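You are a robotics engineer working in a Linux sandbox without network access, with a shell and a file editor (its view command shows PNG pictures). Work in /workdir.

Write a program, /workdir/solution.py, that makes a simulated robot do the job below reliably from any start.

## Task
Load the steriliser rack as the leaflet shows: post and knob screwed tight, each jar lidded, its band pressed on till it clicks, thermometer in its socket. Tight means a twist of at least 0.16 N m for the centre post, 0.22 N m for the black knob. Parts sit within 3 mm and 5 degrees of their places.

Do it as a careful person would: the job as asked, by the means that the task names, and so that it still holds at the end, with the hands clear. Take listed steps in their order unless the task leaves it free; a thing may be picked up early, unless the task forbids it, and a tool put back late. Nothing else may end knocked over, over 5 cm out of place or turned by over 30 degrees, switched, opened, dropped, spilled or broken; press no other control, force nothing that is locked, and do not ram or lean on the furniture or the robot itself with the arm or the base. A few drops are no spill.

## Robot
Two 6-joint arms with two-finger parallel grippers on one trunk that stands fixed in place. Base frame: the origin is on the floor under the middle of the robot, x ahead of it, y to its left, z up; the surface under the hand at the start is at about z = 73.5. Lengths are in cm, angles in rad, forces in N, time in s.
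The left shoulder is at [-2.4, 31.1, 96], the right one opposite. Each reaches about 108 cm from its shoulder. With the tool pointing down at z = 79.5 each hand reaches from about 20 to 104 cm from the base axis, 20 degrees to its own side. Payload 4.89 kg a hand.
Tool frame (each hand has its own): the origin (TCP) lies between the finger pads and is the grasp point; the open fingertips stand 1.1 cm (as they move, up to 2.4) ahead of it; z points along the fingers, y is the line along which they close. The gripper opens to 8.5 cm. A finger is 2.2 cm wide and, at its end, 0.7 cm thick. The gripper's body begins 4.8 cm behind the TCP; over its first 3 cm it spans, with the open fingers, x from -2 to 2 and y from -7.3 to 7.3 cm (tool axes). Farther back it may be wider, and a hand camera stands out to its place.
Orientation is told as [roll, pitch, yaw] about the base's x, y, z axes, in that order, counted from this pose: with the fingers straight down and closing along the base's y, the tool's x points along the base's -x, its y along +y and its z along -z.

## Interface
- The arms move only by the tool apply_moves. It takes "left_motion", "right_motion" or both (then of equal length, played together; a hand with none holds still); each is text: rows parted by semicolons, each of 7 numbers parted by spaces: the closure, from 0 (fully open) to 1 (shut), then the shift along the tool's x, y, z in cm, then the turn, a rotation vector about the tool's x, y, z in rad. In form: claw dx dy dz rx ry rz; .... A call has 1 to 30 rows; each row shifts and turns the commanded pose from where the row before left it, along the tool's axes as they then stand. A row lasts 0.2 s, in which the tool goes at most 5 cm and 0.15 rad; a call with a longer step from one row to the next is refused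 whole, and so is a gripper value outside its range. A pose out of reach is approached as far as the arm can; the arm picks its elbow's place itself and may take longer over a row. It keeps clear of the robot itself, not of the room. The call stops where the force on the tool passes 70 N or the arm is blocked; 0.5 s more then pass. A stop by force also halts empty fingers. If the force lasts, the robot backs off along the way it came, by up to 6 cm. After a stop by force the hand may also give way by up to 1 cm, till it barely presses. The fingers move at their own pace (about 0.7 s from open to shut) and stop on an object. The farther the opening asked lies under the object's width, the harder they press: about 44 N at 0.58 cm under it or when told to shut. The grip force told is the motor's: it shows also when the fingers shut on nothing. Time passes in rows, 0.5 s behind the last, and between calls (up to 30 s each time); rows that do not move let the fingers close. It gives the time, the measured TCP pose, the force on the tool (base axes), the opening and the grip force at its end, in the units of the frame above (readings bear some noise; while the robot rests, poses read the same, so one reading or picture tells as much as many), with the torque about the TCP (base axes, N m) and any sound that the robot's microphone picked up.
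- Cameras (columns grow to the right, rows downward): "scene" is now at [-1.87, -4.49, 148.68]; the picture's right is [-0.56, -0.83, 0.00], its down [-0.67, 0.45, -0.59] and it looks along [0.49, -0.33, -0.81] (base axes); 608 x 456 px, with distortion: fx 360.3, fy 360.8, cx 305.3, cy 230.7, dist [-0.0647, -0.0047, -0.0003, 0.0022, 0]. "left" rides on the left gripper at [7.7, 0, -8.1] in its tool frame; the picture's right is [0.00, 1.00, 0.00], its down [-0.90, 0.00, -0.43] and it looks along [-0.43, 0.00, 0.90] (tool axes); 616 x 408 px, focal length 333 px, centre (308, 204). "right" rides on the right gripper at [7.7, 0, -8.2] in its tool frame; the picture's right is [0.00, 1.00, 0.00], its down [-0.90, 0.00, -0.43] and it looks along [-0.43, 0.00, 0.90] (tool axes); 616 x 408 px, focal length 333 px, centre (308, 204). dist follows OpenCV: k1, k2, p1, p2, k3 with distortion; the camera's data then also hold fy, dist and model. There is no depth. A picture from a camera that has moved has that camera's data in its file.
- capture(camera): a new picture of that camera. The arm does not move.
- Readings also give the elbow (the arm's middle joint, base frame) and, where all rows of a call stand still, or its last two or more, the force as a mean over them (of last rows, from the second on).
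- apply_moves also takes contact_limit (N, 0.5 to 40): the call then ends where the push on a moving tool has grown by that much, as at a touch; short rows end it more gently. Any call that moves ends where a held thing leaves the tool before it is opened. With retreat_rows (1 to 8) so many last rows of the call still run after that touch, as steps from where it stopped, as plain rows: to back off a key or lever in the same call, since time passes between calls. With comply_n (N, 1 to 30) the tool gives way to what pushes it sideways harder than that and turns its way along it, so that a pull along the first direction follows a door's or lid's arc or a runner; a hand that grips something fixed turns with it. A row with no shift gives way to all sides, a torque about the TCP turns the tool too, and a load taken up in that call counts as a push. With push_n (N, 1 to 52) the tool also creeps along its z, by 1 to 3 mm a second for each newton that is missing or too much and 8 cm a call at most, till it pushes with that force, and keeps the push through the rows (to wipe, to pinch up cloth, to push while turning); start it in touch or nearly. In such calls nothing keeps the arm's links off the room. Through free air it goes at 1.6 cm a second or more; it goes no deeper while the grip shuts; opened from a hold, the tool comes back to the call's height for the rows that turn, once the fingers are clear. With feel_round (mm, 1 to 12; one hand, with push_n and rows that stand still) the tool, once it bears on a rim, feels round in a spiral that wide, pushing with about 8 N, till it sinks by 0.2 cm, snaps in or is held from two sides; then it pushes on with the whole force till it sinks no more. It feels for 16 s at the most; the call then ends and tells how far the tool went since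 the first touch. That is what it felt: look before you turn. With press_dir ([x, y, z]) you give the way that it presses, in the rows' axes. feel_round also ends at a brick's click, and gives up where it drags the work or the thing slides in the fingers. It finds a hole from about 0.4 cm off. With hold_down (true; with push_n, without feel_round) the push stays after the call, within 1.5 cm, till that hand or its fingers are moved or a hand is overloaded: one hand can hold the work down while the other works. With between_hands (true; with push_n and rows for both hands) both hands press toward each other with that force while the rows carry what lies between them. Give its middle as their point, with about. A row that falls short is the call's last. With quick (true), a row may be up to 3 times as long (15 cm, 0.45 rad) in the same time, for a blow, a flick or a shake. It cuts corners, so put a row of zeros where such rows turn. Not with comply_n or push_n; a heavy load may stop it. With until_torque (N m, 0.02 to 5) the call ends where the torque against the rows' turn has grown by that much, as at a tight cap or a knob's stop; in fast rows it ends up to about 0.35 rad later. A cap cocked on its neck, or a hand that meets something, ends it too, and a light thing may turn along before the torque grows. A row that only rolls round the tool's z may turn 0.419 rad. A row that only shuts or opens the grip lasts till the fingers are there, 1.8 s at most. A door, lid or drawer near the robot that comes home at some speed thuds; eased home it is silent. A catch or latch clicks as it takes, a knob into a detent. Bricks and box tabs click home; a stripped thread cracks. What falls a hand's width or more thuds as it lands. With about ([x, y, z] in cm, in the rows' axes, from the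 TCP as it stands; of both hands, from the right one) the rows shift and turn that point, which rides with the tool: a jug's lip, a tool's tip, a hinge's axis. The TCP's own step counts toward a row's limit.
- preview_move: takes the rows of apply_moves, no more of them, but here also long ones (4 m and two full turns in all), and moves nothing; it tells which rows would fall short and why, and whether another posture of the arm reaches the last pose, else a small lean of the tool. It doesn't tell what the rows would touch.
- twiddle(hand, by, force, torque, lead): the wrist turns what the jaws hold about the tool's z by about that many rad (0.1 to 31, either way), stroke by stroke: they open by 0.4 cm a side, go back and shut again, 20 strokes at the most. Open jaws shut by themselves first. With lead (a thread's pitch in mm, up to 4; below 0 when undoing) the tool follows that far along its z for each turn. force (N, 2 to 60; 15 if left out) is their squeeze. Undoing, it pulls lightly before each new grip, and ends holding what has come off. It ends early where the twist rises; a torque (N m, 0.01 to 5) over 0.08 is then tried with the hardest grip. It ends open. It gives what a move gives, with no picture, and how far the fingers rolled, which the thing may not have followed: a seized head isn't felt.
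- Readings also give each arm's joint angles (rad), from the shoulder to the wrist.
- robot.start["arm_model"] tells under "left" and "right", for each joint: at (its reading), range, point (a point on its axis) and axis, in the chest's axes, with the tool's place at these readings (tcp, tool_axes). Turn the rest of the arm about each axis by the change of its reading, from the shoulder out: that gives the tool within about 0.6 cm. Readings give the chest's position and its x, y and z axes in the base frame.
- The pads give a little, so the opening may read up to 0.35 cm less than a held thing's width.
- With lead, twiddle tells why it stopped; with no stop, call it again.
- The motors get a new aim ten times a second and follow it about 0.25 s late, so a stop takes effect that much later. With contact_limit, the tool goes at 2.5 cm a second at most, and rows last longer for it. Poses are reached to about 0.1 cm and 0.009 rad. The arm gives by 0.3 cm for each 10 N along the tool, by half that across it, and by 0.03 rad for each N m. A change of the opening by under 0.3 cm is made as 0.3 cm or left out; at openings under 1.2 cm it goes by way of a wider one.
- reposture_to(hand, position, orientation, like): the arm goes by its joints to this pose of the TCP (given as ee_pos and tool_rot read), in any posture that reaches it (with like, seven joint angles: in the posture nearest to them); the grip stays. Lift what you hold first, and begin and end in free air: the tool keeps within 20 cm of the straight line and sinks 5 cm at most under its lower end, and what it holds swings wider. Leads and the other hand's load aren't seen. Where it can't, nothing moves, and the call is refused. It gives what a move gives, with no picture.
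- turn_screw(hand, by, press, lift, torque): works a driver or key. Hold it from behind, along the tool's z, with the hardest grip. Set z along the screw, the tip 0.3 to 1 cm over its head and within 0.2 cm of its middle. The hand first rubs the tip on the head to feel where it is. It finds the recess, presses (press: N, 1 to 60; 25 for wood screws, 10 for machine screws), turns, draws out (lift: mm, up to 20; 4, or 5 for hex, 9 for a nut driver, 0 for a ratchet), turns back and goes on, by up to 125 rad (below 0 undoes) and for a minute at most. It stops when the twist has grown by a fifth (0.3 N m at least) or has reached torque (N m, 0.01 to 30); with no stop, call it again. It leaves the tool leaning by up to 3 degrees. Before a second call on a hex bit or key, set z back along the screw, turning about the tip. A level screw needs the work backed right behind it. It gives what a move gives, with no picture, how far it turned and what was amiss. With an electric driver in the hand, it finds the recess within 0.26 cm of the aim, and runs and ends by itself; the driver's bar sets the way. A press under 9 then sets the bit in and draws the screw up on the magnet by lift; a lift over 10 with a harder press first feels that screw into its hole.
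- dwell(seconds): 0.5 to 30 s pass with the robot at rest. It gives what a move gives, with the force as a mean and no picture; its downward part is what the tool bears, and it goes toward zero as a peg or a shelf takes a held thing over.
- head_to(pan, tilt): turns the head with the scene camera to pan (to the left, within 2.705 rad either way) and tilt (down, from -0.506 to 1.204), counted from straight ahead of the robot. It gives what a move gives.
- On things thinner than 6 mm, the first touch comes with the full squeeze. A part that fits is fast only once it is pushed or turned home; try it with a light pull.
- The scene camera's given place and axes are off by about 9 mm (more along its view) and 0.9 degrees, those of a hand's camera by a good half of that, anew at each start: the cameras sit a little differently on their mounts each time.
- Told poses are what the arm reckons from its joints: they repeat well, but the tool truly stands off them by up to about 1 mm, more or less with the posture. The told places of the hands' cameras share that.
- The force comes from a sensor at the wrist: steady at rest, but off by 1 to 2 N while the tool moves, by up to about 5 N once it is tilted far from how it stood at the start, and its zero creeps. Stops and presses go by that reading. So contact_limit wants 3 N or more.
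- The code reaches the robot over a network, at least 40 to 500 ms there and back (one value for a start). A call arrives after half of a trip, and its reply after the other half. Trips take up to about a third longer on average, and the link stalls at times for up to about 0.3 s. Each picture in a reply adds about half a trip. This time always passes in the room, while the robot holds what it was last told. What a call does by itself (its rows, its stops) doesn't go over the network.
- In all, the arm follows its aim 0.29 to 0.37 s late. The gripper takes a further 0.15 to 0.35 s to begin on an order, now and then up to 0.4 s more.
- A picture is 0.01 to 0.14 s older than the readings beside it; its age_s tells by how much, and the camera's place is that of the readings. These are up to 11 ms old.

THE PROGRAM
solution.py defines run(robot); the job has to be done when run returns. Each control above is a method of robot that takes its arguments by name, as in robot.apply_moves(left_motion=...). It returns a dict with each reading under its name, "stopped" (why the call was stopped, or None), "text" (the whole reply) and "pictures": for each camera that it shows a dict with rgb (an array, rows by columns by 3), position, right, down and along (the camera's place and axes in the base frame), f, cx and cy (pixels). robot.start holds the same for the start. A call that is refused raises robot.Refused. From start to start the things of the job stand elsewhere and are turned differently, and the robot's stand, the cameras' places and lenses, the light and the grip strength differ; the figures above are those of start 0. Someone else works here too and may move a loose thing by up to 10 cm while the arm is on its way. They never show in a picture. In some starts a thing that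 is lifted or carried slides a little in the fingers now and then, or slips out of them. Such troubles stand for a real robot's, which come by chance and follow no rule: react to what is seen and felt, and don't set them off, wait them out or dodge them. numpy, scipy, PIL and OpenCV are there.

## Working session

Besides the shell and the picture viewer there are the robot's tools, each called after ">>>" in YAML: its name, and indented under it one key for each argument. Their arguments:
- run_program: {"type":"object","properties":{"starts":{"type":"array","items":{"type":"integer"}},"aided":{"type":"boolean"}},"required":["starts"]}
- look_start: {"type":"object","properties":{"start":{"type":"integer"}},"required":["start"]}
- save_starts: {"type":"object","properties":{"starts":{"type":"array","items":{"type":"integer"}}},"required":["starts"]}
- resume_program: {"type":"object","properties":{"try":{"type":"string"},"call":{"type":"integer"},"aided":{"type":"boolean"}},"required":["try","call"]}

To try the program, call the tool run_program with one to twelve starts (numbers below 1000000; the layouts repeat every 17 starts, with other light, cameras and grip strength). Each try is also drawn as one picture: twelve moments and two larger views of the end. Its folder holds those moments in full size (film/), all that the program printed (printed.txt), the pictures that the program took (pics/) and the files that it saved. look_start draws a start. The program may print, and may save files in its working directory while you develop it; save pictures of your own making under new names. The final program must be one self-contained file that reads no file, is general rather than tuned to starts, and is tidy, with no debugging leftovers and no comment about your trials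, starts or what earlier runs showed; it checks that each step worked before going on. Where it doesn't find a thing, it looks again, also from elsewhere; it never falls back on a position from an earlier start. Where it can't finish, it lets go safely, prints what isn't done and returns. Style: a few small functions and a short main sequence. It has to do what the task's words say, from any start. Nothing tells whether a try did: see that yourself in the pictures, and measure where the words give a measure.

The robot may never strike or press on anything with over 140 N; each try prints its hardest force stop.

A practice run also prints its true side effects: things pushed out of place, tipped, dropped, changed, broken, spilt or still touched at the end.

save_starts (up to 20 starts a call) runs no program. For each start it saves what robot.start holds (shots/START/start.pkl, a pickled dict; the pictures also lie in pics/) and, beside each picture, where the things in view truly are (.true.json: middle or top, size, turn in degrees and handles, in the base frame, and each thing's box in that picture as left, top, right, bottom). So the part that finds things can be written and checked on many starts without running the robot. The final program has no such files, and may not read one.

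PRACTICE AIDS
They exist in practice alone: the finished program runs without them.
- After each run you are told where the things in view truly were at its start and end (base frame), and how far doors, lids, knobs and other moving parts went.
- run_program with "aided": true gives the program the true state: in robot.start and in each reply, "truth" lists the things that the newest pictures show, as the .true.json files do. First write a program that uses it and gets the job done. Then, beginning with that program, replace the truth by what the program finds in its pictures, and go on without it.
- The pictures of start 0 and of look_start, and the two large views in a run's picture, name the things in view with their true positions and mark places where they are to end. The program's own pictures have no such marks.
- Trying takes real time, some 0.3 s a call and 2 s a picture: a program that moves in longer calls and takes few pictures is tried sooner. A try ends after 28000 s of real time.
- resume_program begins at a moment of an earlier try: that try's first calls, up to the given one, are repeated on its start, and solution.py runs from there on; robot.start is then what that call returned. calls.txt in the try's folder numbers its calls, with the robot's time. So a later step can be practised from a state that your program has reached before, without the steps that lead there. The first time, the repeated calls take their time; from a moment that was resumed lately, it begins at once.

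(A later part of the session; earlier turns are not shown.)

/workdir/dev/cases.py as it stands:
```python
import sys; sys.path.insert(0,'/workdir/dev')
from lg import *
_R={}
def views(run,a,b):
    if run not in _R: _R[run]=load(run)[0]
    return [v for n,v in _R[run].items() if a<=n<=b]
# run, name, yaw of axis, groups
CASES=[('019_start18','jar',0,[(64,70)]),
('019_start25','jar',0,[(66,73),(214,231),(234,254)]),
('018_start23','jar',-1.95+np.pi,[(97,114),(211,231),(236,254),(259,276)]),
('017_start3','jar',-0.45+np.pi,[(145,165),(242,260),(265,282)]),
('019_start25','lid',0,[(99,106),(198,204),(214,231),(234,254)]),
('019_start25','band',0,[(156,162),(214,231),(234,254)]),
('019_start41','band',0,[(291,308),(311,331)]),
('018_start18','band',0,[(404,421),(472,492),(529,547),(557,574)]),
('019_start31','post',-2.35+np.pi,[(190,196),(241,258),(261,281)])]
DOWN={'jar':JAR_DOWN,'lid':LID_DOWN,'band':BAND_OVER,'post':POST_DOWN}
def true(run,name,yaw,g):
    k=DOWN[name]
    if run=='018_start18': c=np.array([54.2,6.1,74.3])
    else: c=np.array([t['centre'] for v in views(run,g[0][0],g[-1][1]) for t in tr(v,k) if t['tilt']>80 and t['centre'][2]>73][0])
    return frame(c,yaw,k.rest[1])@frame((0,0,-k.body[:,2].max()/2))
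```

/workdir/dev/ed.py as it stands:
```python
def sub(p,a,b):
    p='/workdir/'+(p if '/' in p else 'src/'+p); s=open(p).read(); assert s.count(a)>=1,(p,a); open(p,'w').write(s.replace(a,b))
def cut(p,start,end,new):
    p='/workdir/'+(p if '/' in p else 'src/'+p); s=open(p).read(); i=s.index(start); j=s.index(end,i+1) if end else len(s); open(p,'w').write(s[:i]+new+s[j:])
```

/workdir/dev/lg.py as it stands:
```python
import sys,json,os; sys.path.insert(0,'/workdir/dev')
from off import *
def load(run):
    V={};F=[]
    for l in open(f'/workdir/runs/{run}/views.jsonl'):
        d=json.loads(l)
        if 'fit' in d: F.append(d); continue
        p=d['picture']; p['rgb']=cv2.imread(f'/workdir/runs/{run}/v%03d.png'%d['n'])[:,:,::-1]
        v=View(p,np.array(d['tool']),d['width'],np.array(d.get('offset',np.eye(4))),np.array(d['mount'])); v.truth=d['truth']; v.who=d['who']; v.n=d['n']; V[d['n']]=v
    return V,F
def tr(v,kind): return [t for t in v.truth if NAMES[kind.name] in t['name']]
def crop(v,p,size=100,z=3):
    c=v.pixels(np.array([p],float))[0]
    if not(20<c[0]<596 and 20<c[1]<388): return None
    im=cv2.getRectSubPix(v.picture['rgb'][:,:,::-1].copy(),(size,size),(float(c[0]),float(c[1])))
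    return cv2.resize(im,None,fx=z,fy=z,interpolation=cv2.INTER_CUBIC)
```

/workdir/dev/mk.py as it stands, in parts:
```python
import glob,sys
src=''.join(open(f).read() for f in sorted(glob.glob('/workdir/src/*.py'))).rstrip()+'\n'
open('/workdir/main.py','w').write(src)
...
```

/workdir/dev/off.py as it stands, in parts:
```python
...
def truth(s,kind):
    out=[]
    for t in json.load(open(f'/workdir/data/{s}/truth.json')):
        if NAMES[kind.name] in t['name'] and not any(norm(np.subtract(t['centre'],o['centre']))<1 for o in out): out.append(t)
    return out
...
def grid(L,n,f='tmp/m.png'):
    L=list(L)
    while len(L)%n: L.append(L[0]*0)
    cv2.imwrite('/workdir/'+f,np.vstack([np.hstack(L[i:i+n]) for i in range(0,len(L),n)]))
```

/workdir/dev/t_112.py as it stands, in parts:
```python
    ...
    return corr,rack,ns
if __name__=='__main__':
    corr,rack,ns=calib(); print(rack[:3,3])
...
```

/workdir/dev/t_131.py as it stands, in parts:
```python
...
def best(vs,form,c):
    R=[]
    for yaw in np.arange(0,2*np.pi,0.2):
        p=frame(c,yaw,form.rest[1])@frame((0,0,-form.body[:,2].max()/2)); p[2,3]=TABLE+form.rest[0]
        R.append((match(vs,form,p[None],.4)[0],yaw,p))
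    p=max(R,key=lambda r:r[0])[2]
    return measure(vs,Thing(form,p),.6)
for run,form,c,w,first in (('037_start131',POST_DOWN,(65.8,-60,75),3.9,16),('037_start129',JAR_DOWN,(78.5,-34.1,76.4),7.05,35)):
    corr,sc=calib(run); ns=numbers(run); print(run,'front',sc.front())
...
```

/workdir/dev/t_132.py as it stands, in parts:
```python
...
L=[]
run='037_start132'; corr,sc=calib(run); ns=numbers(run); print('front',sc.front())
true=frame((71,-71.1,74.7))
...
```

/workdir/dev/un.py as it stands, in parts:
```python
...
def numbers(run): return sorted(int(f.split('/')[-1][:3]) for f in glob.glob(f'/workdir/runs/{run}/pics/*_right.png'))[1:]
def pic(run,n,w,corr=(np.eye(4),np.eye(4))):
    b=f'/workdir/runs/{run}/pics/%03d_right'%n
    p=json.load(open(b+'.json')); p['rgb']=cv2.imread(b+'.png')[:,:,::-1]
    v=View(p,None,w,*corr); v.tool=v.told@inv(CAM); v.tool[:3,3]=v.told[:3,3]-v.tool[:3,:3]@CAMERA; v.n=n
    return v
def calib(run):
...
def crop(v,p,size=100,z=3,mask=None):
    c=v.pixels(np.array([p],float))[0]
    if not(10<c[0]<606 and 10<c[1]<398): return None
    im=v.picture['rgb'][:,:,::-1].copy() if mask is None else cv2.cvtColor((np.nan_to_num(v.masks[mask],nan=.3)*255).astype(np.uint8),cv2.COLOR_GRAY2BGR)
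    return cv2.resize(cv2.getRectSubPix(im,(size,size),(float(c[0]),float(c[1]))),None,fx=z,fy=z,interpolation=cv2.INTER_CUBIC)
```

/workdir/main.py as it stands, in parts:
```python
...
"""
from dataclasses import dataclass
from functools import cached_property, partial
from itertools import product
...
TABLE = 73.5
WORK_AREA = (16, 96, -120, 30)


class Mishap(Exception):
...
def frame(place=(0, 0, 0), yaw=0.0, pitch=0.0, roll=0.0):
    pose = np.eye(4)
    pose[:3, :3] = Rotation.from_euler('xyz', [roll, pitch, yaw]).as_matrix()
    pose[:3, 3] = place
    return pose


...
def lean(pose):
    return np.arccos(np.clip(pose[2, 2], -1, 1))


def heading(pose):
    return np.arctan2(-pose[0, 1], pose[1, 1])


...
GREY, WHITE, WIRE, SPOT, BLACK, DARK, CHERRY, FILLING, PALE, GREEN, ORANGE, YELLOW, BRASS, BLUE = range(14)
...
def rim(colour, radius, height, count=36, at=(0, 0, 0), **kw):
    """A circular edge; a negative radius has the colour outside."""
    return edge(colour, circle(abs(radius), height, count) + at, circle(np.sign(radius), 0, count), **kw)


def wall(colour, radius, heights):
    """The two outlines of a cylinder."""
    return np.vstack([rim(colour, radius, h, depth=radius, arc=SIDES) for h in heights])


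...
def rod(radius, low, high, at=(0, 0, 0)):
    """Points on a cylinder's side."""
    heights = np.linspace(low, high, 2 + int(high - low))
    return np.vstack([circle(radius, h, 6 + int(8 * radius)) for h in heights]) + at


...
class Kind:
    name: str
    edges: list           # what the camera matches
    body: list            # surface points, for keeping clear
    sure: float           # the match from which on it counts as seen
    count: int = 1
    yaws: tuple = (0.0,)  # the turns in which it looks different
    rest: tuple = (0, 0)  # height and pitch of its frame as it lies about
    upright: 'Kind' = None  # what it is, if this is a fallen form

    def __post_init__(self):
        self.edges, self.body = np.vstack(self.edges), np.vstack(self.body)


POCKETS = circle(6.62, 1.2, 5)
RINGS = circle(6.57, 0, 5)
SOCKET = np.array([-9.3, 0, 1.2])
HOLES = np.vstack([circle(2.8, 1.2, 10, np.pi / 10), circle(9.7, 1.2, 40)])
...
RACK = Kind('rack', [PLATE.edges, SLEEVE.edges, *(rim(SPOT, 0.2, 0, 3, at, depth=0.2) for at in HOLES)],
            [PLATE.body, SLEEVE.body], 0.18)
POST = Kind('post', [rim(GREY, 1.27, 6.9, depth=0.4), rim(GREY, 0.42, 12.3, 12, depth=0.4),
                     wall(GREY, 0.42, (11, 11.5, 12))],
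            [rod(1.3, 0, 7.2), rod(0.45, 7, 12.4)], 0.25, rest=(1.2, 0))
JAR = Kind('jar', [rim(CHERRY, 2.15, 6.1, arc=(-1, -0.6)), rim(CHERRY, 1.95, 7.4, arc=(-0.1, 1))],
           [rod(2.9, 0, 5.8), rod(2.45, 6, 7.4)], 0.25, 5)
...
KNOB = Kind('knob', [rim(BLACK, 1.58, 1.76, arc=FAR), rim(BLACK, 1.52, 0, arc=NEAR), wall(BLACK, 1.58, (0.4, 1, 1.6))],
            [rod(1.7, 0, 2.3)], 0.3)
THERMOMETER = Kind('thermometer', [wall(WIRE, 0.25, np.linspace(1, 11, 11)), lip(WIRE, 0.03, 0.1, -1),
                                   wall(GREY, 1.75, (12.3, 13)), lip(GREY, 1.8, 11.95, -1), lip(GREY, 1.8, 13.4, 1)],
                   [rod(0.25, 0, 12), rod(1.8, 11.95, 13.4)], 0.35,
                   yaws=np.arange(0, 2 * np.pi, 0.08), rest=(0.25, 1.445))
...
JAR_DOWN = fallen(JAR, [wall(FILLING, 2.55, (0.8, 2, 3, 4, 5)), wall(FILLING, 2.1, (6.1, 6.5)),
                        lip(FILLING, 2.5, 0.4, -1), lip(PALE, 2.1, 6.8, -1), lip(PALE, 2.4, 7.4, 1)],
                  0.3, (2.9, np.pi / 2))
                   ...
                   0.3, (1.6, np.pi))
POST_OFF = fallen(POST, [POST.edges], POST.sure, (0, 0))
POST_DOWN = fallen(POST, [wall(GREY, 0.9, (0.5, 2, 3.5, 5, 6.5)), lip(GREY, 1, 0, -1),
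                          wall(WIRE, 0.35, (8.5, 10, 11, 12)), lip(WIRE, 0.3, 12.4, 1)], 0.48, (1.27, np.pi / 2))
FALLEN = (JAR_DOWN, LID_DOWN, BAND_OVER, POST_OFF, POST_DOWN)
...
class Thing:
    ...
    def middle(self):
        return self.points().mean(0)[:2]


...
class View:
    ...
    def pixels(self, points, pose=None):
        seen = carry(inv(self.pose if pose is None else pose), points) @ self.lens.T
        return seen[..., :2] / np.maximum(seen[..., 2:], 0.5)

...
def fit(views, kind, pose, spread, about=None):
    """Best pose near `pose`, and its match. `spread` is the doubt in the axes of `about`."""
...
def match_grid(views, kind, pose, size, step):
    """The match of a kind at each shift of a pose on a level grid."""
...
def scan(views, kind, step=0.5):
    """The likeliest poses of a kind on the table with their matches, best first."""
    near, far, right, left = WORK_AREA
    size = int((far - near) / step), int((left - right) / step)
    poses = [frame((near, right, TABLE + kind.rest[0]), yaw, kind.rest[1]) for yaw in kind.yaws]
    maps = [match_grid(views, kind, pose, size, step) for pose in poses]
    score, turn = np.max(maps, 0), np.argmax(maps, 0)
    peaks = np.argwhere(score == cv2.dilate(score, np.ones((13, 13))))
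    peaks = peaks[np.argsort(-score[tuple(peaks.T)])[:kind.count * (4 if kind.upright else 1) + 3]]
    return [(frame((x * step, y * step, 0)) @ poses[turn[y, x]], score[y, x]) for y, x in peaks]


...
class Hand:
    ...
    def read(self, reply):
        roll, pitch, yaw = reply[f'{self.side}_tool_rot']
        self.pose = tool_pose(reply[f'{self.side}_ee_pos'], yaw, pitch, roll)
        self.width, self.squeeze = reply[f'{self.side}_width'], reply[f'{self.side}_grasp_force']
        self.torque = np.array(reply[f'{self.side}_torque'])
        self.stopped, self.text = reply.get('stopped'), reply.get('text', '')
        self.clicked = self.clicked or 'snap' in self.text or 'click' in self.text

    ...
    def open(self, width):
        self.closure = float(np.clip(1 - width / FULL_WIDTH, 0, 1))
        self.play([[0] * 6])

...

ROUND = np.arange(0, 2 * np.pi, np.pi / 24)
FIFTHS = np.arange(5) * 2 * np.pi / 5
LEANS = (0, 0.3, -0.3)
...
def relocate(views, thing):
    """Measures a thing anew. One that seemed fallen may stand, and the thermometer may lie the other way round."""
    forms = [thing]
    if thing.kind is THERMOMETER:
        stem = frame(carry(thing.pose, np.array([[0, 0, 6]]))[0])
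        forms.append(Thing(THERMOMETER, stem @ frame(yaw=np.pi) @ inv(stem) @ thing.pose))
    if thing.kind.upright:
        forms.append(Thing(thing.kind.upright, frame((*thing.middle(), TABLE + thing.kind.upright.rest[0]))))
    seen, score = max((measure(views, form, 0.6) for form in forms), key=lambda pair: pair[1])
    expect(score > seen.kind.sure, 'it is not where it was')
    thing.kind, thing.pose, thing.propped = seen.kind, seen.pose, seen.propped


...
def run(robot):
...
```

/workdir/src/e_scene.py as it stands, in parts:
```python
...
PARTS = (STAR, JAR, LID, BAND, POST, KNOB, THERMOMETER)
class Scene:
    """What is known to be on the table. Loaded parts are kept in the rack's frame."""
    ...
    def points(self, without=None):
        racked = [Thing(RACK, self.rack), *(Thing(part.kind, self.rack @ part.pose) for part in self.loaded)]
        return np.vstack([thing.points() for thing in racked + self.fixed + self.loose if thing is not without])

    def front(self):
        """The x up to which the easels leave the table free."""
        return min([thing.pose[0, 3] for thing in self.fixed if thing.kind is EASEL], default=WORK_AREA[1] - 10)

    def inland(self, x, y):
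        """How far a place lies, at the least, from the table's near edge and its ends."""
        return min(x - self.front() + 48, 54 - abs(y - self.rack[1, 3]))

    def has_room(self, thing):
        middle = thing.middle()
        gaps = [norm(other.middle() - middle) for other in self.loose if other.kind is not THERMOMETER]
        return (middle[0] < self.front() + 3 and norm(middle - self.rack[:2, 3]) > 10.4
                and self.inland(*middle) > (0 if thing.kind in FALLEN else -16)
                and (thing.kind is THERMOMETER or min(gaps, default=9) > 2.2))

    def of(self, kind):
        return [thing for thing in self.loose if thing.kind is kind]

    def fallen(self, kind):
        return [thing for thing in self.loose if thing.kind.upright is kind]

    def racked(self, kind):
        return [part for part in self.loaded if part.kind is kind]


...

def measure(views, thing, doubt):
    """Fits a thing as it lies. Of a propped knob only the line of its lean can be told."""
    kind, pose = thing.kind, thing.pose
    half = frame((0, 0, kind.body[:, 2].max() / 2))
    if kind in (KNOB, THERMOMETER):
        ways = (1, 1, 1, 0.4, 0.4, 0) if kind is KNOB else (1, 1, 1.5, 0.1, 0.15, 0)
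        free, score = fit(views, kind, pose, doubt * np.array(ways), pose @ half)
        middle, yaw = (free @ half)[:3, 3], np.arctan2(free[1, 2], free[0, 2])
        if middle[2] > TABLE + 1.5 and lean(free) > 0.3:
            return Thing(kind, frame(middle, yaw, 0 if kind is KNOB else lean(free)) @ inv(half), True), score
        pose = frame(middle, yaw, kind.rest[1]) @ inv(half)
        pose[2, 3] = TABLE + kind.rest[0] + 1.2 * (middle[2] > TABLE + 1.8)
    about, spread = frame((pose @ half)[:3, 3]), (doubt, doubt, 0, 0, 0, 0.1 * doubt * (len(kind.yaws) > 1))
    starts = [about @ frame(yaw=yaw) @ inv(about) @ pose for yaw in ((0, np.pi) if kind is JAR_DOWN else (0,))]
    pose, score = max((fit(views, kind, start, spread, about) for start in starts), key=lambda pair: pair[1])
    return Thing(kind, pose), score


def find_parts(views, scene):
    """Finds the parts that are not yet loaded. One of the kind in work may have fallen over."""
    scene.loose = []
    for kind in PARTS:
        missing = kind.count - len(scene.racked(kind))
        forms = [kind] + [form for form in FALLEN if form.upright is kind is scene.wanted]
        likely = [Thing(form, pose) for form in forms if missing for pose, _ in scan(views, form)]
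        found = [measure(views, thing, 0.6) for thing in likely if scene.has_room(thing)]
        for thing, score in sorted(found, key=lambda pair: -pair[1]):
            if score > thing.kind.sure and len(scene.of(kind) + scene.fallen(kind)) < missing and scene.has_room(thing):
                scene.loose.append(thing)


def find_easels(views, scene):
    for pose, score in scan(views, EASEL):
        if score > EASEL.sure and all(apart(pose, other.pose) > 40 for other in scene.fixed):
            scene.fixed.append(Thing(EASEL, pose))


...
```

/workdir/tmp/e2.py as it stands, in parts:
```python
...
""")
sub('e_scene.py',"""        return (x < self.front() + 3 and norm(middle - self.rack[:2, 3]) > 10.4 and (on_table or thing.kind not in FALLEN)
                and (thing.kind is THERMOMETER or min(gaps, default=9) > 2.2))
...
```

View /workdir/tmp/m.png

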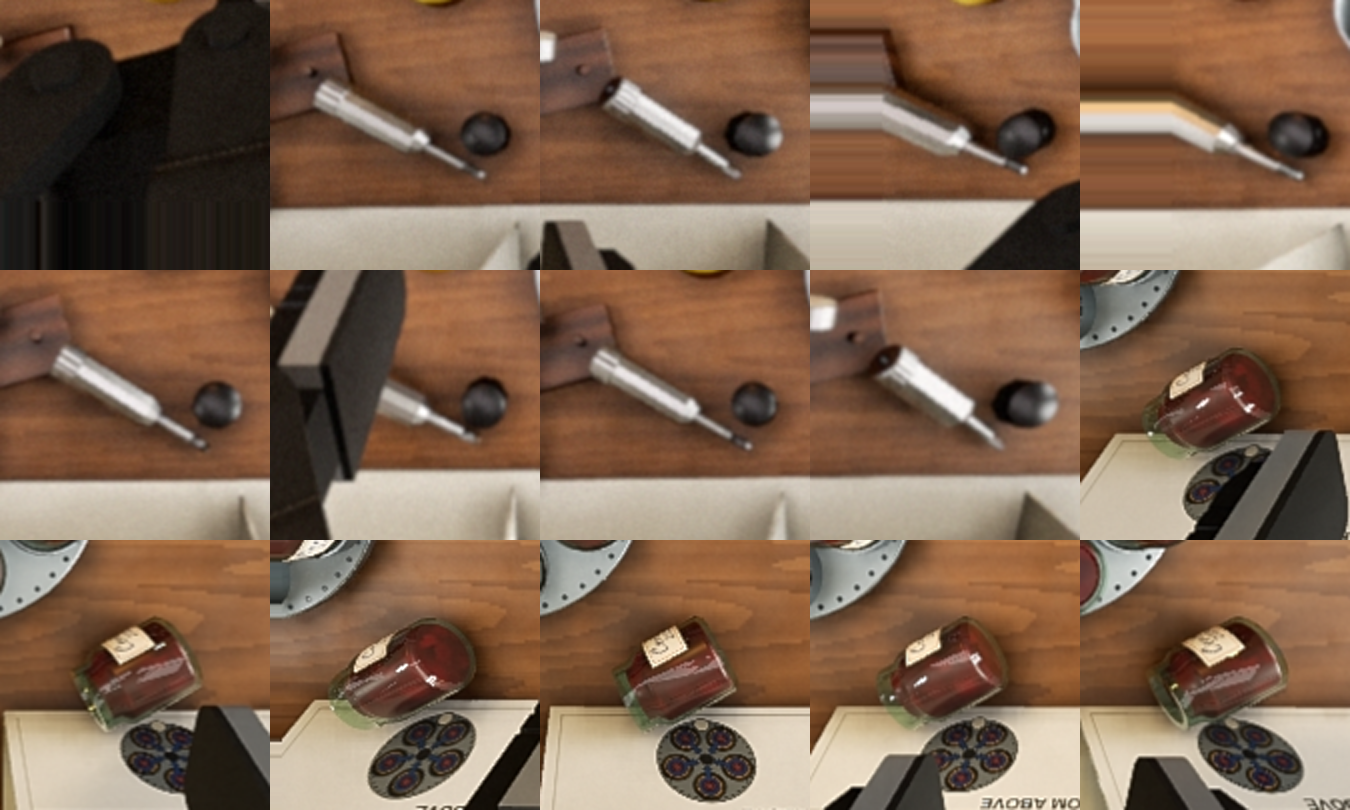

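```bash
cd /workdir && nproc && cat > dev/t_rank.py <<'EOF'
from un import *
from multiprocessing import Pool
cv2.setNumThreads(1)
def peaks(views,kind,n=40,step=.5):
    near,far,right,left=WORK_AREA; size=int((far-near)/step),int((left-right)/step)
    poses=[frame((near,right,TABLE+kind.rest[0]),yaw,kind.rest[1]) for yaw in kind.yaws]
    maps=[match_grid(views,kind,p,size,step) for p in poses]; score,turn=np.max(maps,0),np.argmax(maps,0)
    pk=np.argwhere(score==cv2.dilate(score,np.ones((13,13)))); pk=pk[np.argsort(-score[tuple(pk.T)])[:n]]
    return [(frame((x*step,y*step,0))@poses[turn[y,x]],score[y,x]) for y,x in pk]
def one(run):
    s=int(run.split('start')[1])%17; corr,sc=calib(run); vs=[pic(run,n,8.53,corr) for n in numbers(run)[:6]]; out=f'{run[4:]:9}L{s:<2}'
    for kind in (POST,KNOB):
        T=truth(s,kind)
        if not T: out+=' | no truth'; continue
        c=np.array(T[0]['centre'][:2]); P=[p for p,_ in peaks(vs,kind)]; P=[p for p in P if sc.has_room(Thing(kind,p))][:16]
        R=[measure(vs,Thing(kind,p),.6) for p in P]; ok=[norm(t.middle()-c)<1 for t,_ in R]
        out+=f' | {kind.name} rank {ok.index(True) if any(ok) else -1:2} true {max([s for (t,s),o in zip(R,ok) if o],default=0):.2f} false {max(s for (t,s),o in zip(R,ok) if not o):.2f}'
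    return out
if __name__=='__main__':
    runs=sorted(f.split('/')[-1] for f in glob.glob('/workdir/runs/0[23][47]_start1??') if '034' not in f)
    with Pool(4) as p:
        for o in p.imap(one,runs): print(o,flush=True)
EOF
cd dev && OMP_NUM_THREADS=1 timeout 560 python t_rank.py; cat exp.py | head -40
```

```text
2
start100 L15 | post rank  0 true 0.61 false 0.32 | no truth
start101 L16 | post rank  0 true 0.62 false 0.32 | knob rank  0 true 0.60 false 0.42
start102 L0  | post rank  0 true 0.63 false 0.34 | knob rank  0 true 0.55 false 0.58
start103 L1  | post rank  0 true 0.57 false 0.24 | no truth
start104 L2  | post rank  0 true 0.60 false 0.26 | knob rank  2 true 0.35 false 0.42
start105 L3  | post rank  0 true 0.55 false 0.29 | knob rank  0 true 0.51 false 0.69
start106 L4  | post rank  0 true 0.66 false 0.29 | no truth
start107 L5  | post rank  0 true 0.61 false 0.24 | knob rank  0 true 0.63 false 0.35
start108 L6  | post rank  0 true 0.57 false 0.29 | no truth
start109 L7  | post rank  0 true 0.61 false 0.23 | knob rank  0 true 0.58 false 0.67
start110 L8  | post rank  0 true 0.57 false 0.28 | knob rank  0 true 0.60 false 0.32
start111 L9  | post rank  0 true 0.55 false 0.28 | no truth
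start112 L10 | post rank  0 true 0.56 false 0.37 | knob rank  0 true 0.66 false 0.49
start113 L11 | post rank  0 true 0.61 false 0.25 | knob rank  0 true 0.53 false 0.73
start114 L12 | post rank  0 true 0.52 false 0.26 | no truth
start115 L13 | post rank  2 true 0.44 false 0.23 | no truth
start116 L14 | post rank  0 true 0.60 false 0.21 | no truth
start117 L15 | post rank  0 true 0.54 false 0.28 | no truth
start118 L16 | post rank  0 true 0.59 false 0.30 | knob rank  0 true 0.64 false 0.55
start119 L0  | post rank  0 true 0.60 false 0.28 | knob rank  0 true 0.54 false 0.54
start120 L1  | post rank  0 true 0.54 false 0.28 | no truth
start121 L2  | post rank  0 true 0.60 false 0.31 | knob rank  2 true 0.32 false 0.75
start122 L3  | post rank  0 true 0.64 false 0.24 | knob rank  0 true 0.49 false 0.45
start123 L4  | post rank  0 true 0.61 false 0.33 | no truth
start124 L5  | post rank  0 true 0.60 false 0.24 | knob rank  0 true 0.62 false 0.32
start125 L6  | post rank  0 true 0.62 false 0.40 | no truth
start126 L7  | post rank  0 true 0.63 false 0.31 | knob rank  0 true 0.62 false 0.54
start127 L8  | post rank  0 true 0.57 false 0.30 | knob rank  0 true 0.56 false 0.39
start128 L9  | post rank  0 true 0.58 false 0.26 | no truth
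start129 L10 | post rank  0 true 0.54 false 0.36 | knob rank  0 true 0.64 false 0.40
start130 L11 | post rank  0 true 0.62 false 0.28 | knob rank  0 true 0.52 false 0.78
start131 L12 | post rank  0 true 0.51 false 0.27 | no truth
start132 L13 | post rank -1 true 0.00 false 0.29 | no truth
start133 L14 | post rank  0 true 0.57 false 0.28 | no truth
start134 L15 | post rank  0 true 0.59 false 0.21 | no truth
start135 L16 | post rank  0 true 0.60 false 0.32 | knob rank  0 true 0.47 false 0.57

def _tip(hand, scene, kind, down, pitches, rnd):
    g = GRIPS[down][0]
    things = scene.of(kind)
    for i, pitch in enumerate(pitches):
        grips = [Grip(g.height, g.width, g.reach, (-0.62,), tuple(ROUND) if i == 0 else (0,))]
        option = choose(hand, scene, things, grips)
        expect(option, 'no tipping grip')
        thing = option[3]; things = [thing]
        if i == 0: home = thing.middle()
        take(hand, scene, option, [] if i == 0 and kind is not POST else None)
        if i == 0:
            hand.load.held = hand.load.held @ frame(yaw=heading(hand.load.origin) - heading(thing.pose))
        thing.kind = down
        keep = GRIPS[down]
        if i + 1 < len(pitches): GRIPS[down] = [Grip(g.height, g.width, g.reach, (-0.62,), (0,))]
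        try: lay_free(hand, scene, pitch)
        finally: GRIPS[down] = keep
    pitch = down.rest[1]; thing.pose = frame((*thing.pose[:2, 3], TABLE + down.rest[0]), heading(thing.pose), pitch)
    take(hand, scene, choose(hand, scene, [thing], [Grip(g.height, g.width, 0.7, (0,), (0, np.pi))]), inspect(hand, thing))
    yaw = rnd.uniform(-3, 3); body = carry(frame(yaw=yaw, pitch=pitch), kind.body)
    spot = frame((*(home if kind is not POST else thing.middle()) - body.mean(0)[:2], TABLE - body[:, 2].min()), yaw, pitch)
    tool = spot @ bring(hand, scene, spot, (0,)) @ inv(hand.load.held)
    hand.feel(raised(tool, 1.5), 5, 1); hand.feel(raised(tool, -0.3), 4, 0.2)
    thing.pose = spot; release(hand); withdraw(hand)
    _say('   TIPPED', kind.name, _r(thing.middle()), heading(thing.pose), lean(thing.pose))
    return thing

def steps(scene):
    rnd = np.random.default_rng(int(abs(scene.rack[0, 3]) * 1000))
    def job(hand, scene, kind, down, pitches):
        try:
            if kind is POST: find_block(inspect(hand, scene.of(POST)[0]), scene, scene.of(POST)[0])
            _tip(hand, scene, kind, down, pitches, rnd)
        except Mishap as m: print('tipping', kind.name, m); let_go(hand, scene)
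        scene.wanted = kind
        survey(hand, scene)
        print(kind.name, 'fallen seen:', [_r(t.middle(), 1) for t in scene.fallen(kind)])
    def right(hand, scene, kind):
        expect(len(scene.of(kind) + scene.fallen(kind)) == kind.count, 'not seen')
```

```bash
cd /workdir && cat > dev/t_rank2.py <<'EOF'
from t_rank import *
V={'now':POST,
   'shoulder+tip':Kind('post',[rim(GREY,1.27,6.9,depth=.4),rim(GREY,.42,12.3,12,depth=.4)],[POST.body],.25,rest=(1.2,0)),
   'shoulder+2tip':Kind('post',[rim(GREY,1.27,6.9,depth=.4),rim(GREY,.42,12.3,12,depth=.4),rim(GREY,.42,11.3,12,depth=.4)],[POST.body],.25,rest=(1.2,0)),
   'shoulder':Kind('post',[rim(GREY,1.27,6.9,depth=.4)],[POST.body],.25,rest=(1.2,0))}
def one(job):
    run,k=job
    s=int(run.split('start')[1])%17; corr,sc=calib(run); ns=numbers(run); ns=ns[:6] if k==0 else ns[6+6*k:12+6*k]; vs=[pic(run,n,8.53,corr) for n in ns]; out=f'{run[4:]:9}L{s:<2}'
    c=np.array(truth(s,POST)[0]['centre'][:2]); ranks=[]
    for name,kind in V.items():
        P=[(p,x) for p,x in peaks(vs,kind) if sc.has_room(Thing(kind,p))]; ok=[norm(p[:2,3]-c)<1.2 for p,_ in P]
        ranks.append(ok.index(True) if any(ok) else 99)
        out+=f' | {ranks[-1]:2} {max([x for (p,x),o in zip(P,ok) if o],default=0):.2f}/{max(x for (p,x),o in zip(P,ok) if not o):.2f}'
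    return out,ranks
if __name__=='__main__':
    runs=sorted(f.split('/')[-1] for f in glob.glob('/workdir/runs/0[23][47]_start1??') if '034' not in f)
    print(list(V))
    with Pool(2) as p:
        for o,r in p.imap(one,[(r,0) for r in runs]+[('037_start132',k) for k in (1,2,3)]):
            if max(r)>0: print(o,flush=True)
EOF
cd dev && OMP_NUM_THREADS=1 timeout 560 python t_rank2.py; cat exp2.py | head -50; cat exp3.py | head -30
```

```text
['now', 'shoulder+tip', 'shoulder+2tip', 'shoulder']
start115 L13 |  2 0.43/0.47 |  0 0.57/0.32 |  0 0.55/0.33 |  0 0.62/0.34
start132 L13 | 99 0.00/0.47 |  0 0.42/0.35 |  0 0.36/0.34 |  0 0.54/0.42
start132 L13 | 99 0.00/0.46 |  4 0.32/0.38 |  1 0.34/0.47 |  0 0.45/0.40
start132 L13 | 99 0.00/0.59 |  3 0.36/0.42 |  7 0.28/0.45 |  0 0.48/0.42
start132 L13 | 99 0.00/0.45 |  0 0.43/0.33 |  0 0.38/0.36 |  0 0.54/0.41

_lower = lower; _done = set(); _rng = np.random.default_rng(int(_time.time() * 1000) % 100000)
def lower(hand, tool, hover, search=3):
    k = hand.load.thing.kind
    if 'set_in' in _who() and (k not in _done or (k.count > 1 and _rng.random() < 0.15)):
        _done.add(k)
        top = (hand.pose - tool)[2, 3]
        h = _rng.uniform(min(hover, top), top) if _rng.random() < 0.6 else top
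        _say('   EXP drop', k.name, 'from %.1f' % h)
        print('EXP drop', k.name, 'from %.1f' % h)
        hand.feel(raised(tool, h), step=1)
        c = hand.closure; hand.open(hand.width + 0.5); hand.closure = c; hand.play([[0] * 6])
        return False
    return _lower(hand, tool, hover, search)

_sight = sight; _done3 = set()
def sight(hand, scene, kind, seat):
    thing, sits = _sight(hand, scene, kind, seat)
    n = len(scene.racked(kind))
    if kind is not THERMOMETER and (kind, n) not in _done3 and n in (0, 4):
        _done3.add((kind, n)); print('EXP reseat', kind.name, n)
        return thing, False
    return thing, sits
```

```bash
cd /workdir && cp -r src tmp/src_037 && python - <<'EOF'
import sys; sys.path.insert(0,'dev')
from ed import *
import glob
def where(a):
    fs=[f for f in glob.glob('src/*.py') if a in open(f).read()]; assert len(fs)==1,(a,fs); return fs[0]
def S(a,b): sub(where(a),a,b)
S('from dataclasses import dataclass\n','from dataclasses import dataclass, replace\n')
S('''    upright: 'Kind' = None  # what it is, if this is a fallen form
''','''    upright: 'Kind' = None  # what it is, if this is a fallen form
    cue: 'Kind' = None    # the piece of it that a scan of the table goes by
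''')
S('''POST = Kind('post', [rim(GREY, 1.27, 6.9, depth=0.4), rim(GREY, 0.42, 12.3, 12, depth=0.4),
                     wall(GREY, 0.42, (11, 11.5, 12))],
            [rod(1.3, 0, 7.2), rod(0.45, 7, 12.4)], 0.25, rest=(1.2, 0))
''','''SHOULDER = Kind('post', [rim(GREY, 1.27, 6.9, depth=0.4)], [rod(1.3, 0, 7.2)], 0.25)
POST = Kind('post', [SHOULDER.edges, rim(GREY, 0.42, 12.3, 12, depth=0.4), wall(GREY, 0.42, (11, 11.5, 12))],
            [SHOULDER.body, rod(0.45, 7, 12.4)], 0.25, rest=(1.2, 0), cue=SHOULDER)
''')
S('POST_OFF = fallen(POST, [POST.edges], POST.sure, (0, 0))','POST_OFF = replace(POST, rest=(0, 0), upright=POST)')
S('match_grid(views, kind, pose, size, step) for pose in poses','match_grid(views, kind.cue or kind, pose, size, step) for pose in poses')
S('[:kind.count * (4 if kind.upright else 1) + 3]]','[:40]]')
S('''def measure(views, thing, doubt):
    """Fits a thing as it lies. Of a propped knob only the line of its lean can be told."""
    kind, pose = thing.kind, thing.pose
    half = frame((0, 0, kind.body[:, 2].max() / 2))
''','''def best(pairs):
    return max(pairs, key=lambda pair: pair[1])


def measure_rolled(views, thing, doubt):
    """Fits a jar or post that lies on its side, flat or with one end propped up."""
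    kind, half = thing.kind, thing.kind.half()
    middle = frame((*(thing.pose @ half)[:2, 3], TABLE + kind.rest[0]), heading(thing.pose))
    starts = [middle @ frame(yaw=yaw, pitch=np.pi / 2) @ inv(half) for yaw in ROUND[::6]]
    flat, score = best(fit(views, kind, start, (doubt, doubt, 0, 0, 0, 0.2), middle) for start in starts)
    free, better = fit(views, kind, flat, (doubt, doubt, doubt, 0.1, 0.2, 0), flat @ half)
    if better > score + 0.08 and (free @ half)[2, 3] > middle[2, 3]:
        return Thing(kind, free, True), better
    return Thing(kind, flat), score


def measure(views, thing, doubt):
    """Fits a thing as it lies. Of a propped knob only the line of its lean can be told."""
    kind, pose, half = thing.kind, thing.pose, thing.kind.half()
    if kind in (JAR_DOWN, POST_DOWN):
        return measure_rolled(views, thing, doubt)
''')
S('''    about, spread = frame((pose @ half)[:3, 3]), (doubt, doubt, 0, 0, 0, 0.1 * doubt * (len(kind.yaws) > 1))
    starts = [about @ frame(yaw=yaw) @ inv(about) @ pose for yaw in ((0, np.pi) if kind is JAR_DOWN else (0,))]
    pose, score = max((fit(views, kind, start, spread, about) for start in starts), key=lambda pair: pair[1])
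    return''','''    spread = doubt, doubt, 0, 0, 0, 0.1 * doubt * (len(kind.yaws) > 1)
    pose, score = fit(views, kind, pose, spread, frame((pose @ half)[:3, 3]))
    return''')
S('''        self.edges, self.body = np.vstack(self.edges), np.vstack(self.body)
''','''        self.edges, self.body = np.vstack(self.edges), np.vstack(self.body)

    def half(self):
        """The frame halfway up its axis."""
        return frame((0, 0, self.body[:, 2].max() / 2))
''')
S("seen, score = max((measure(views, form, 0.6) for form in forms), key=lambda pair: pair[1])","seen, score = best(measure(views, form, 0.6) for form in forms)")
S("ROUND = np.arange(0, 2 * np.pi, np.pi / 24)\n","")
S("WORK_AREA = (16, 96, -120, 30)\n","WORK_AREA = (16, 96, -120, 30)\nROUND = np.arange(0, 2 * np.pi, np.pi / 24)\n")
S('''        gaps = [norm(other.middle() - middle) for other in self.loose if other.kind is not THERMOMETER]
        return (middle[0] < self.front() + 3 and norm(middle - self.rack[:2, 3]) > 10.4
                and self.inland(*middle) > (0 if thing.kind in FALLEN else -16)
                and (thing.kind is THERMOMETER or min(gaps, default=9) > 2.2))
''','''        gaps = [norm(other.middle() - middle) for other in self.loose if other.kind is not THERMOMETER]
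        if thing.kind in FALLEN:
            gaps += [norm(other.points()[:, :2] - middle, axis=1).min() + 1 for other in self.loose]
        return (middle[0] < self.front() + 3 and norm(middle - self.rack[:2, 3]) > 10.4
                and self.inland(*middle) > (0 if thing.kind in FALLEN else -16)
                and (thing.kind is THERMOMETER or min(gaps, default=9) > 2.2))
''')
cut('e_scene.py','def find_parts(','def find_easels','''def sightings(views, scene, forms, count):
    """(thing, match) at the likeliest places of each form, best first."""
    found = []
    for form in forms:
        likely = [Thing(form, pose) for pose, _ in scan(views, form)]
        found += [measure(views, thing, 0.6) for thing in list(filter(scene.has_room, likely))[:count]]
    return sorted(found, key=lambda pair: -pair[1])


def find_kind(views, scene, kind, forms, spare):
    missing = kind.count - len(scene.racked(kind))
    scene.loose = [thing for thing in scene.loose if thing.kind is not kind]
    for thing, score in sightings(views, scene, forms, missing + spare) if missing else []:
        if score > thing.kind.sure and len(scene.of(kind) + scene.fallen(kind)) < missing and scene.has_room(thing):
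            scene.loose.append(thing)


def find_parts(views, scene):
    """Finds the parts that are not yet loaded. The kind in work is sought with more care, as one may have fallen."""
    scene.loose = []
    for kind in PARTS:
        find_kind(views, scene, kind, [kind], 3)
    if scene.wanted:
        forms = [form for form in (*PARTS, *FALLEN) if scene.wanted in (form, form.upright)]
        find_kind(views, scene, scene.wanted, forms, 6)


''')
EOF
python dev/mk.py && grep -n "scan(" main.py && cat > dev/t_f2.py <<'EOF'
from un import *
import cases as C
from multiprocessing import Pool
cv2.setNumThreads(1)
K={k.name:k for k in PARTS}
def report(tag,vs,sc,kind,c):
    t=time.time(); sc.wanted=None; find_parts(vs,sc); sc.loose=[x for x in sc.loose if x.kind is not kind or norm(x.middle()-c)>4]
    forms=[f for f in FALLEN if f.upright is kind]
    R=[(th,s) for th,s in sightings(vs,sc,forms,7) if sc.has_room(th)]
    T=[(th,s) for th,s in R if norm((th.pose@th.kind.half())[:2,3]-c)<1.5]; F=[(th,s) for th,s in R if norm((th.pose@th.kind.half())[:2,3]-c)>4]
    f=lambda p:'%s%s %.2f (sure %.2f) lean %.0f'%((p[0].pose@p[0].kind.half())[:3,3].round(1),'P'*p[0].propped,p[1],p[0].kind.sure,np.degrees(lean(p[0].pose)))
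    return f"{tag:22} true {f(T[0]) if T else None} | false {f(F[0]) if F else None} {time.time()-t:.0f}s"
def one(job):
    if job[0]=='un':
        _,run,kind,c,w,g=job; corr,sc=calib(run); kind=K[kind]
        if kind is JAR: sc.loaded=[Thing(POST,frame((0,0,1.2)))]+[Thing(JAR,frame(p)) for p in POCKETS[:4]]
        return report(run[4:]+' '+kind.name,[pic(run,n,w,corr) for n in g],sc,kind,np.array(c))
    _,run,name,yaw,g,(a,b)=job; vs=C.views(run,a,b); first=C.views(run,0,24)[:6]
    corr=None; sc=Scene(); r=[t for v in first+vs for t in tr(v,RACK)][0]['centre']; sc.rack=frame((r[0],r[1],TABLE)); find_easels(vs,sc)
    k=K[name]; c=(C.true(run,name,yaw,g)@C.DOWN[name].half())[:2,3]
    return report(run[4:]+' '+name,vs,sc,k,c)
if __name__=='__main__':
    J=[]
    ns=numbers('037_start131'); J+=[('un','037_start131','post',(65.8,-60),3.9,ns[16+6*k:22+6*k]) for k in range(3)]
    ns=numbers('037_start129'); i=ns.index(257); J+=[('un','037_start129','jar',(78.5,-34.1),7.05,ns[i+6*k:i+6+6*k]) for k in range(3)]
    J+=[('ai',run,name,yaw,g,ab) for run,name,yaw,g in C.CASES for ab in g if ab[1]-ab[0]>12]
    with Pool(2) as p:
        for o in p.imap(one,J): print(o,flush=True)
EOF
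cd dev && OMP_NUM_THREADS=1 timeout 570 python t_f2.py
```

```text
353:def scan(views, kind, step=0.5):
642:        likely = [Thing(form, pose) for pose, _ in scan(views, form)]
666:    for pose, score in scan(views, EASEL):
692:        plate, score = scan(views, PLATE)[0]
708:        plate = frame((*scan(views, PLATE)[0][0][:2, 3], scene.rack[2, 3]))
start131 post          true [ 65.3 -60.5  77.2]P 0.50 (sure 0.48) lean 118 | false [71.7 -2.  74.8] 0.39 (sure 0.48) lean 90 45s
start131 post          true [ 65.7 -59.7  75.8]P 0.52 (sure 0.48) lean 108 | false [71.8 -2.3 74.8] 0.40 (sure 0.48) lean 90 45s
start131 post          true [ 65.3 -60.8  77. ]P 0.52 (sure 0.48) lean 117 | false [52.2  1.3 74.8] 0.37 (sure 0.48) lean 90 43s
start129 jar           true [ 78.3 -34.3  76.4] 0.35 (sure 0.30) lean 90 | false [ 72.  -70.5  76.4] 0.20 (sure 0.30) lean 90 39s
start129 jar           true [ 78.5 -34.2  76.4] 0.28 (sure 0.30) lean 90 | false [ 72.  -71.4  76.4] 0.18 (sure 0.30) lean 90 41s
start129 jar           true [ 78.4 -34.3  76.4] 0.34 (sure 0.30) lean 90 | false [ 72.  -70.6  76.4] 0.22 (sure 0.30) lean 90 36smultiprocessing.pool.RemoteTraceback: 
"""
Traceback (most recent call last):
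  File "/workdir/dev/t_f2.py", line 19, in one
    corr=None; sc=Scene(); r=[t for v in first+vs for t in tr(v,RACK)][0]['centre']; sc.rack=frame((r[0],r[1],TABLE)); find_easels(vs,sc)
                                                           ^^
NameError: name 'tr' is not defined. Did you mean: 'str'?
"""

The above exception was the direct cause of the following exception:

Traceback (most recent call last):
  File "/workdir/dev/t_f2.py", line 28, in <module>
    for o in p.imap(one,J): print(o,flush=True)
             ~~~~~~^^^^^^^
NameError: name 'tr' is not defined
```

```bash
cd /workdir && cat > dev/fc.py <<'EOF'
"""Fallen cases: (tag, form, true middle, groups of views)."""
from un import *
import cases as C, lg
def all_cases():
    out=[]
    for run,form,c,w,first in (('037_start131',POST_DOWN,(65.8,-60,75),3.9,74),('037_start129',JAR_DOWN,(78.5,-34.1,76.4),7.05,257)):
        corr,sc=calib(run); ns=numbers(run); i=ns.index(first)
        for k in range(3):
            sc=calib(run)[1]
            if form is JAR_DOWN: sc.loaded=[Thing(POST,frame((0,0,1.2)))]+[Thing(JAR,frame(p)) for p in POCKETS[:4]]
            out.append((run[4:],form,np.array(c),[pic(run,n,w,corr) for n in ns[i+6*k:i+6*k+6]],sc))
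    for run,name,yaw,g in C.CASES:
        if name not in ('jar','post'): continue
        for a,b in g:
            vs=C.views(run,a,b); sc=Scene(); r=[t for v in C.views(run,0,999) for t in lg.tr(v,RACK)][0]['centre']; sc.rack=frame((r[0],r[1],TABLE))
            find_easels(C.views(run,0,24)[:6],sc)
            out.append((run[4:]+':%d'%a,C.DOWN[name],(C.true(run,name,yaw,g)@C.DOWN[name].half())[:3,3],vs,sc))
    return out
if __name__=='__main__':
    L=[]; seen=set()
    for tag,form,c,vs,sc in all_cases():
        key=tag.split(':')[0]
        if key in seen or len(vs)<4: continue
        seen.add(key)
        v=min(vs,key=lambda v:norm(v.pixels(c[None])[0]-[308,150]))
        L+=[crop(v,c,110,2),crop(v,c,110,2,GREY if form is POST_DOWN else FILLING),crop(v,c,110,2,WIRE if form is POST_DOWN else CHERRY)]
    grid(L,6)
EOF
cd dev && python fc.py
```

```text
(no output)
```

View /workdir/tmp/m.png

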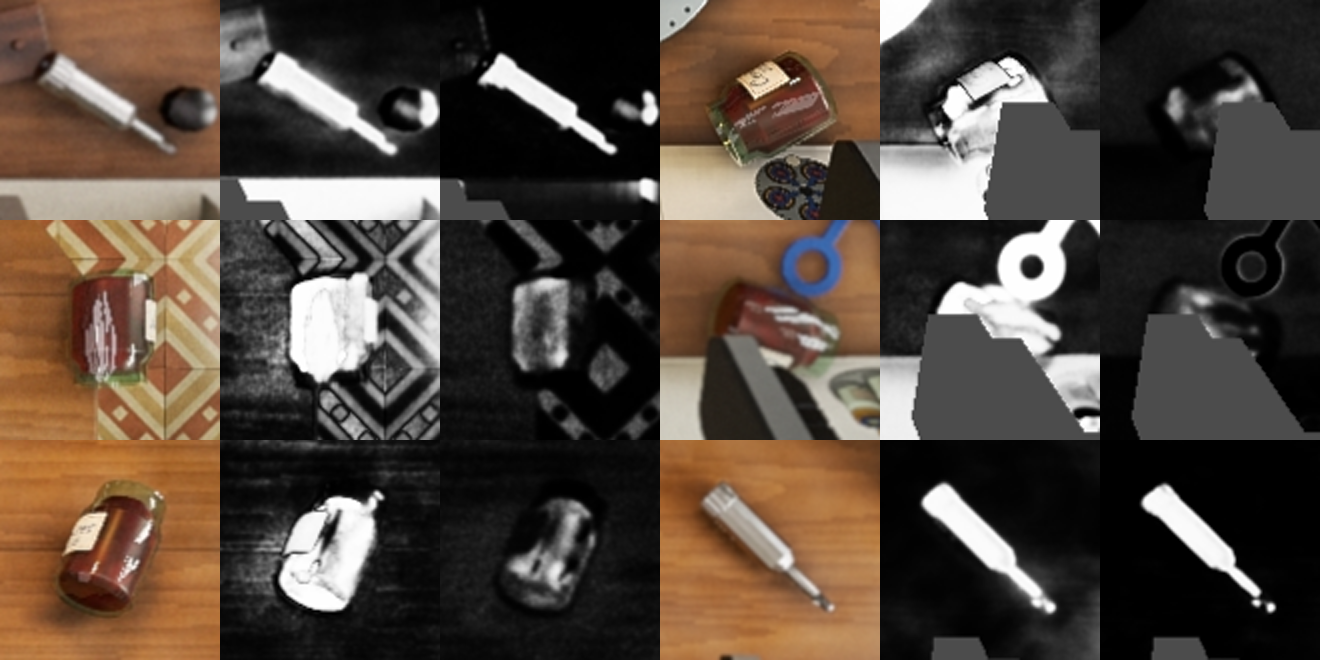

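```bash
cd /workdir && ls && ls src dev && wc -l src/*.py && md5sum solution.py main.py
```

```text
data
dev
log.txt
main.py
pics
runs
shots
solution.py
src
start0
tmp
views.jsonl
dev:
cases.py
ed.py
exp.py
exp2.py
exp3.py
fc.py
geo.py
hook.py
lg.py
lib0.py
lib1.py
mk.py
mont.py
off.py
recal.py
sh.sh
t_112.py
t_112b.py
t_131.py
t_132.py
t_cal.py
t_dim.py
t_f2.py
t_fallen.py
t_fit.py
t_over.py
t_parts.py
t_rank.py
t_rank2.py
t_replay.py
t_scan.py
t_slide.py
t_star.py
t_star2.py
t_tcp.py
un.py

src:
a_head.py
b_models.py
c_vision.py
d_hand.py
e_scene.py
f_plan.py
g_carry.py
h_task.py
   72 src/a_head.py
  156 src/b_models.py
  180 src/c_vision.py
  123 src/d_hand.py
  189 src/e_scene.py
   80 src/f_plan.py
  260 src/g_carry.py
  127 src/h_task.py
 1187 total
1fa09254d56138a5792970088fc3cde7  solution.py
554d5d331e6c7bdc607214a6c177c650  main.py
```

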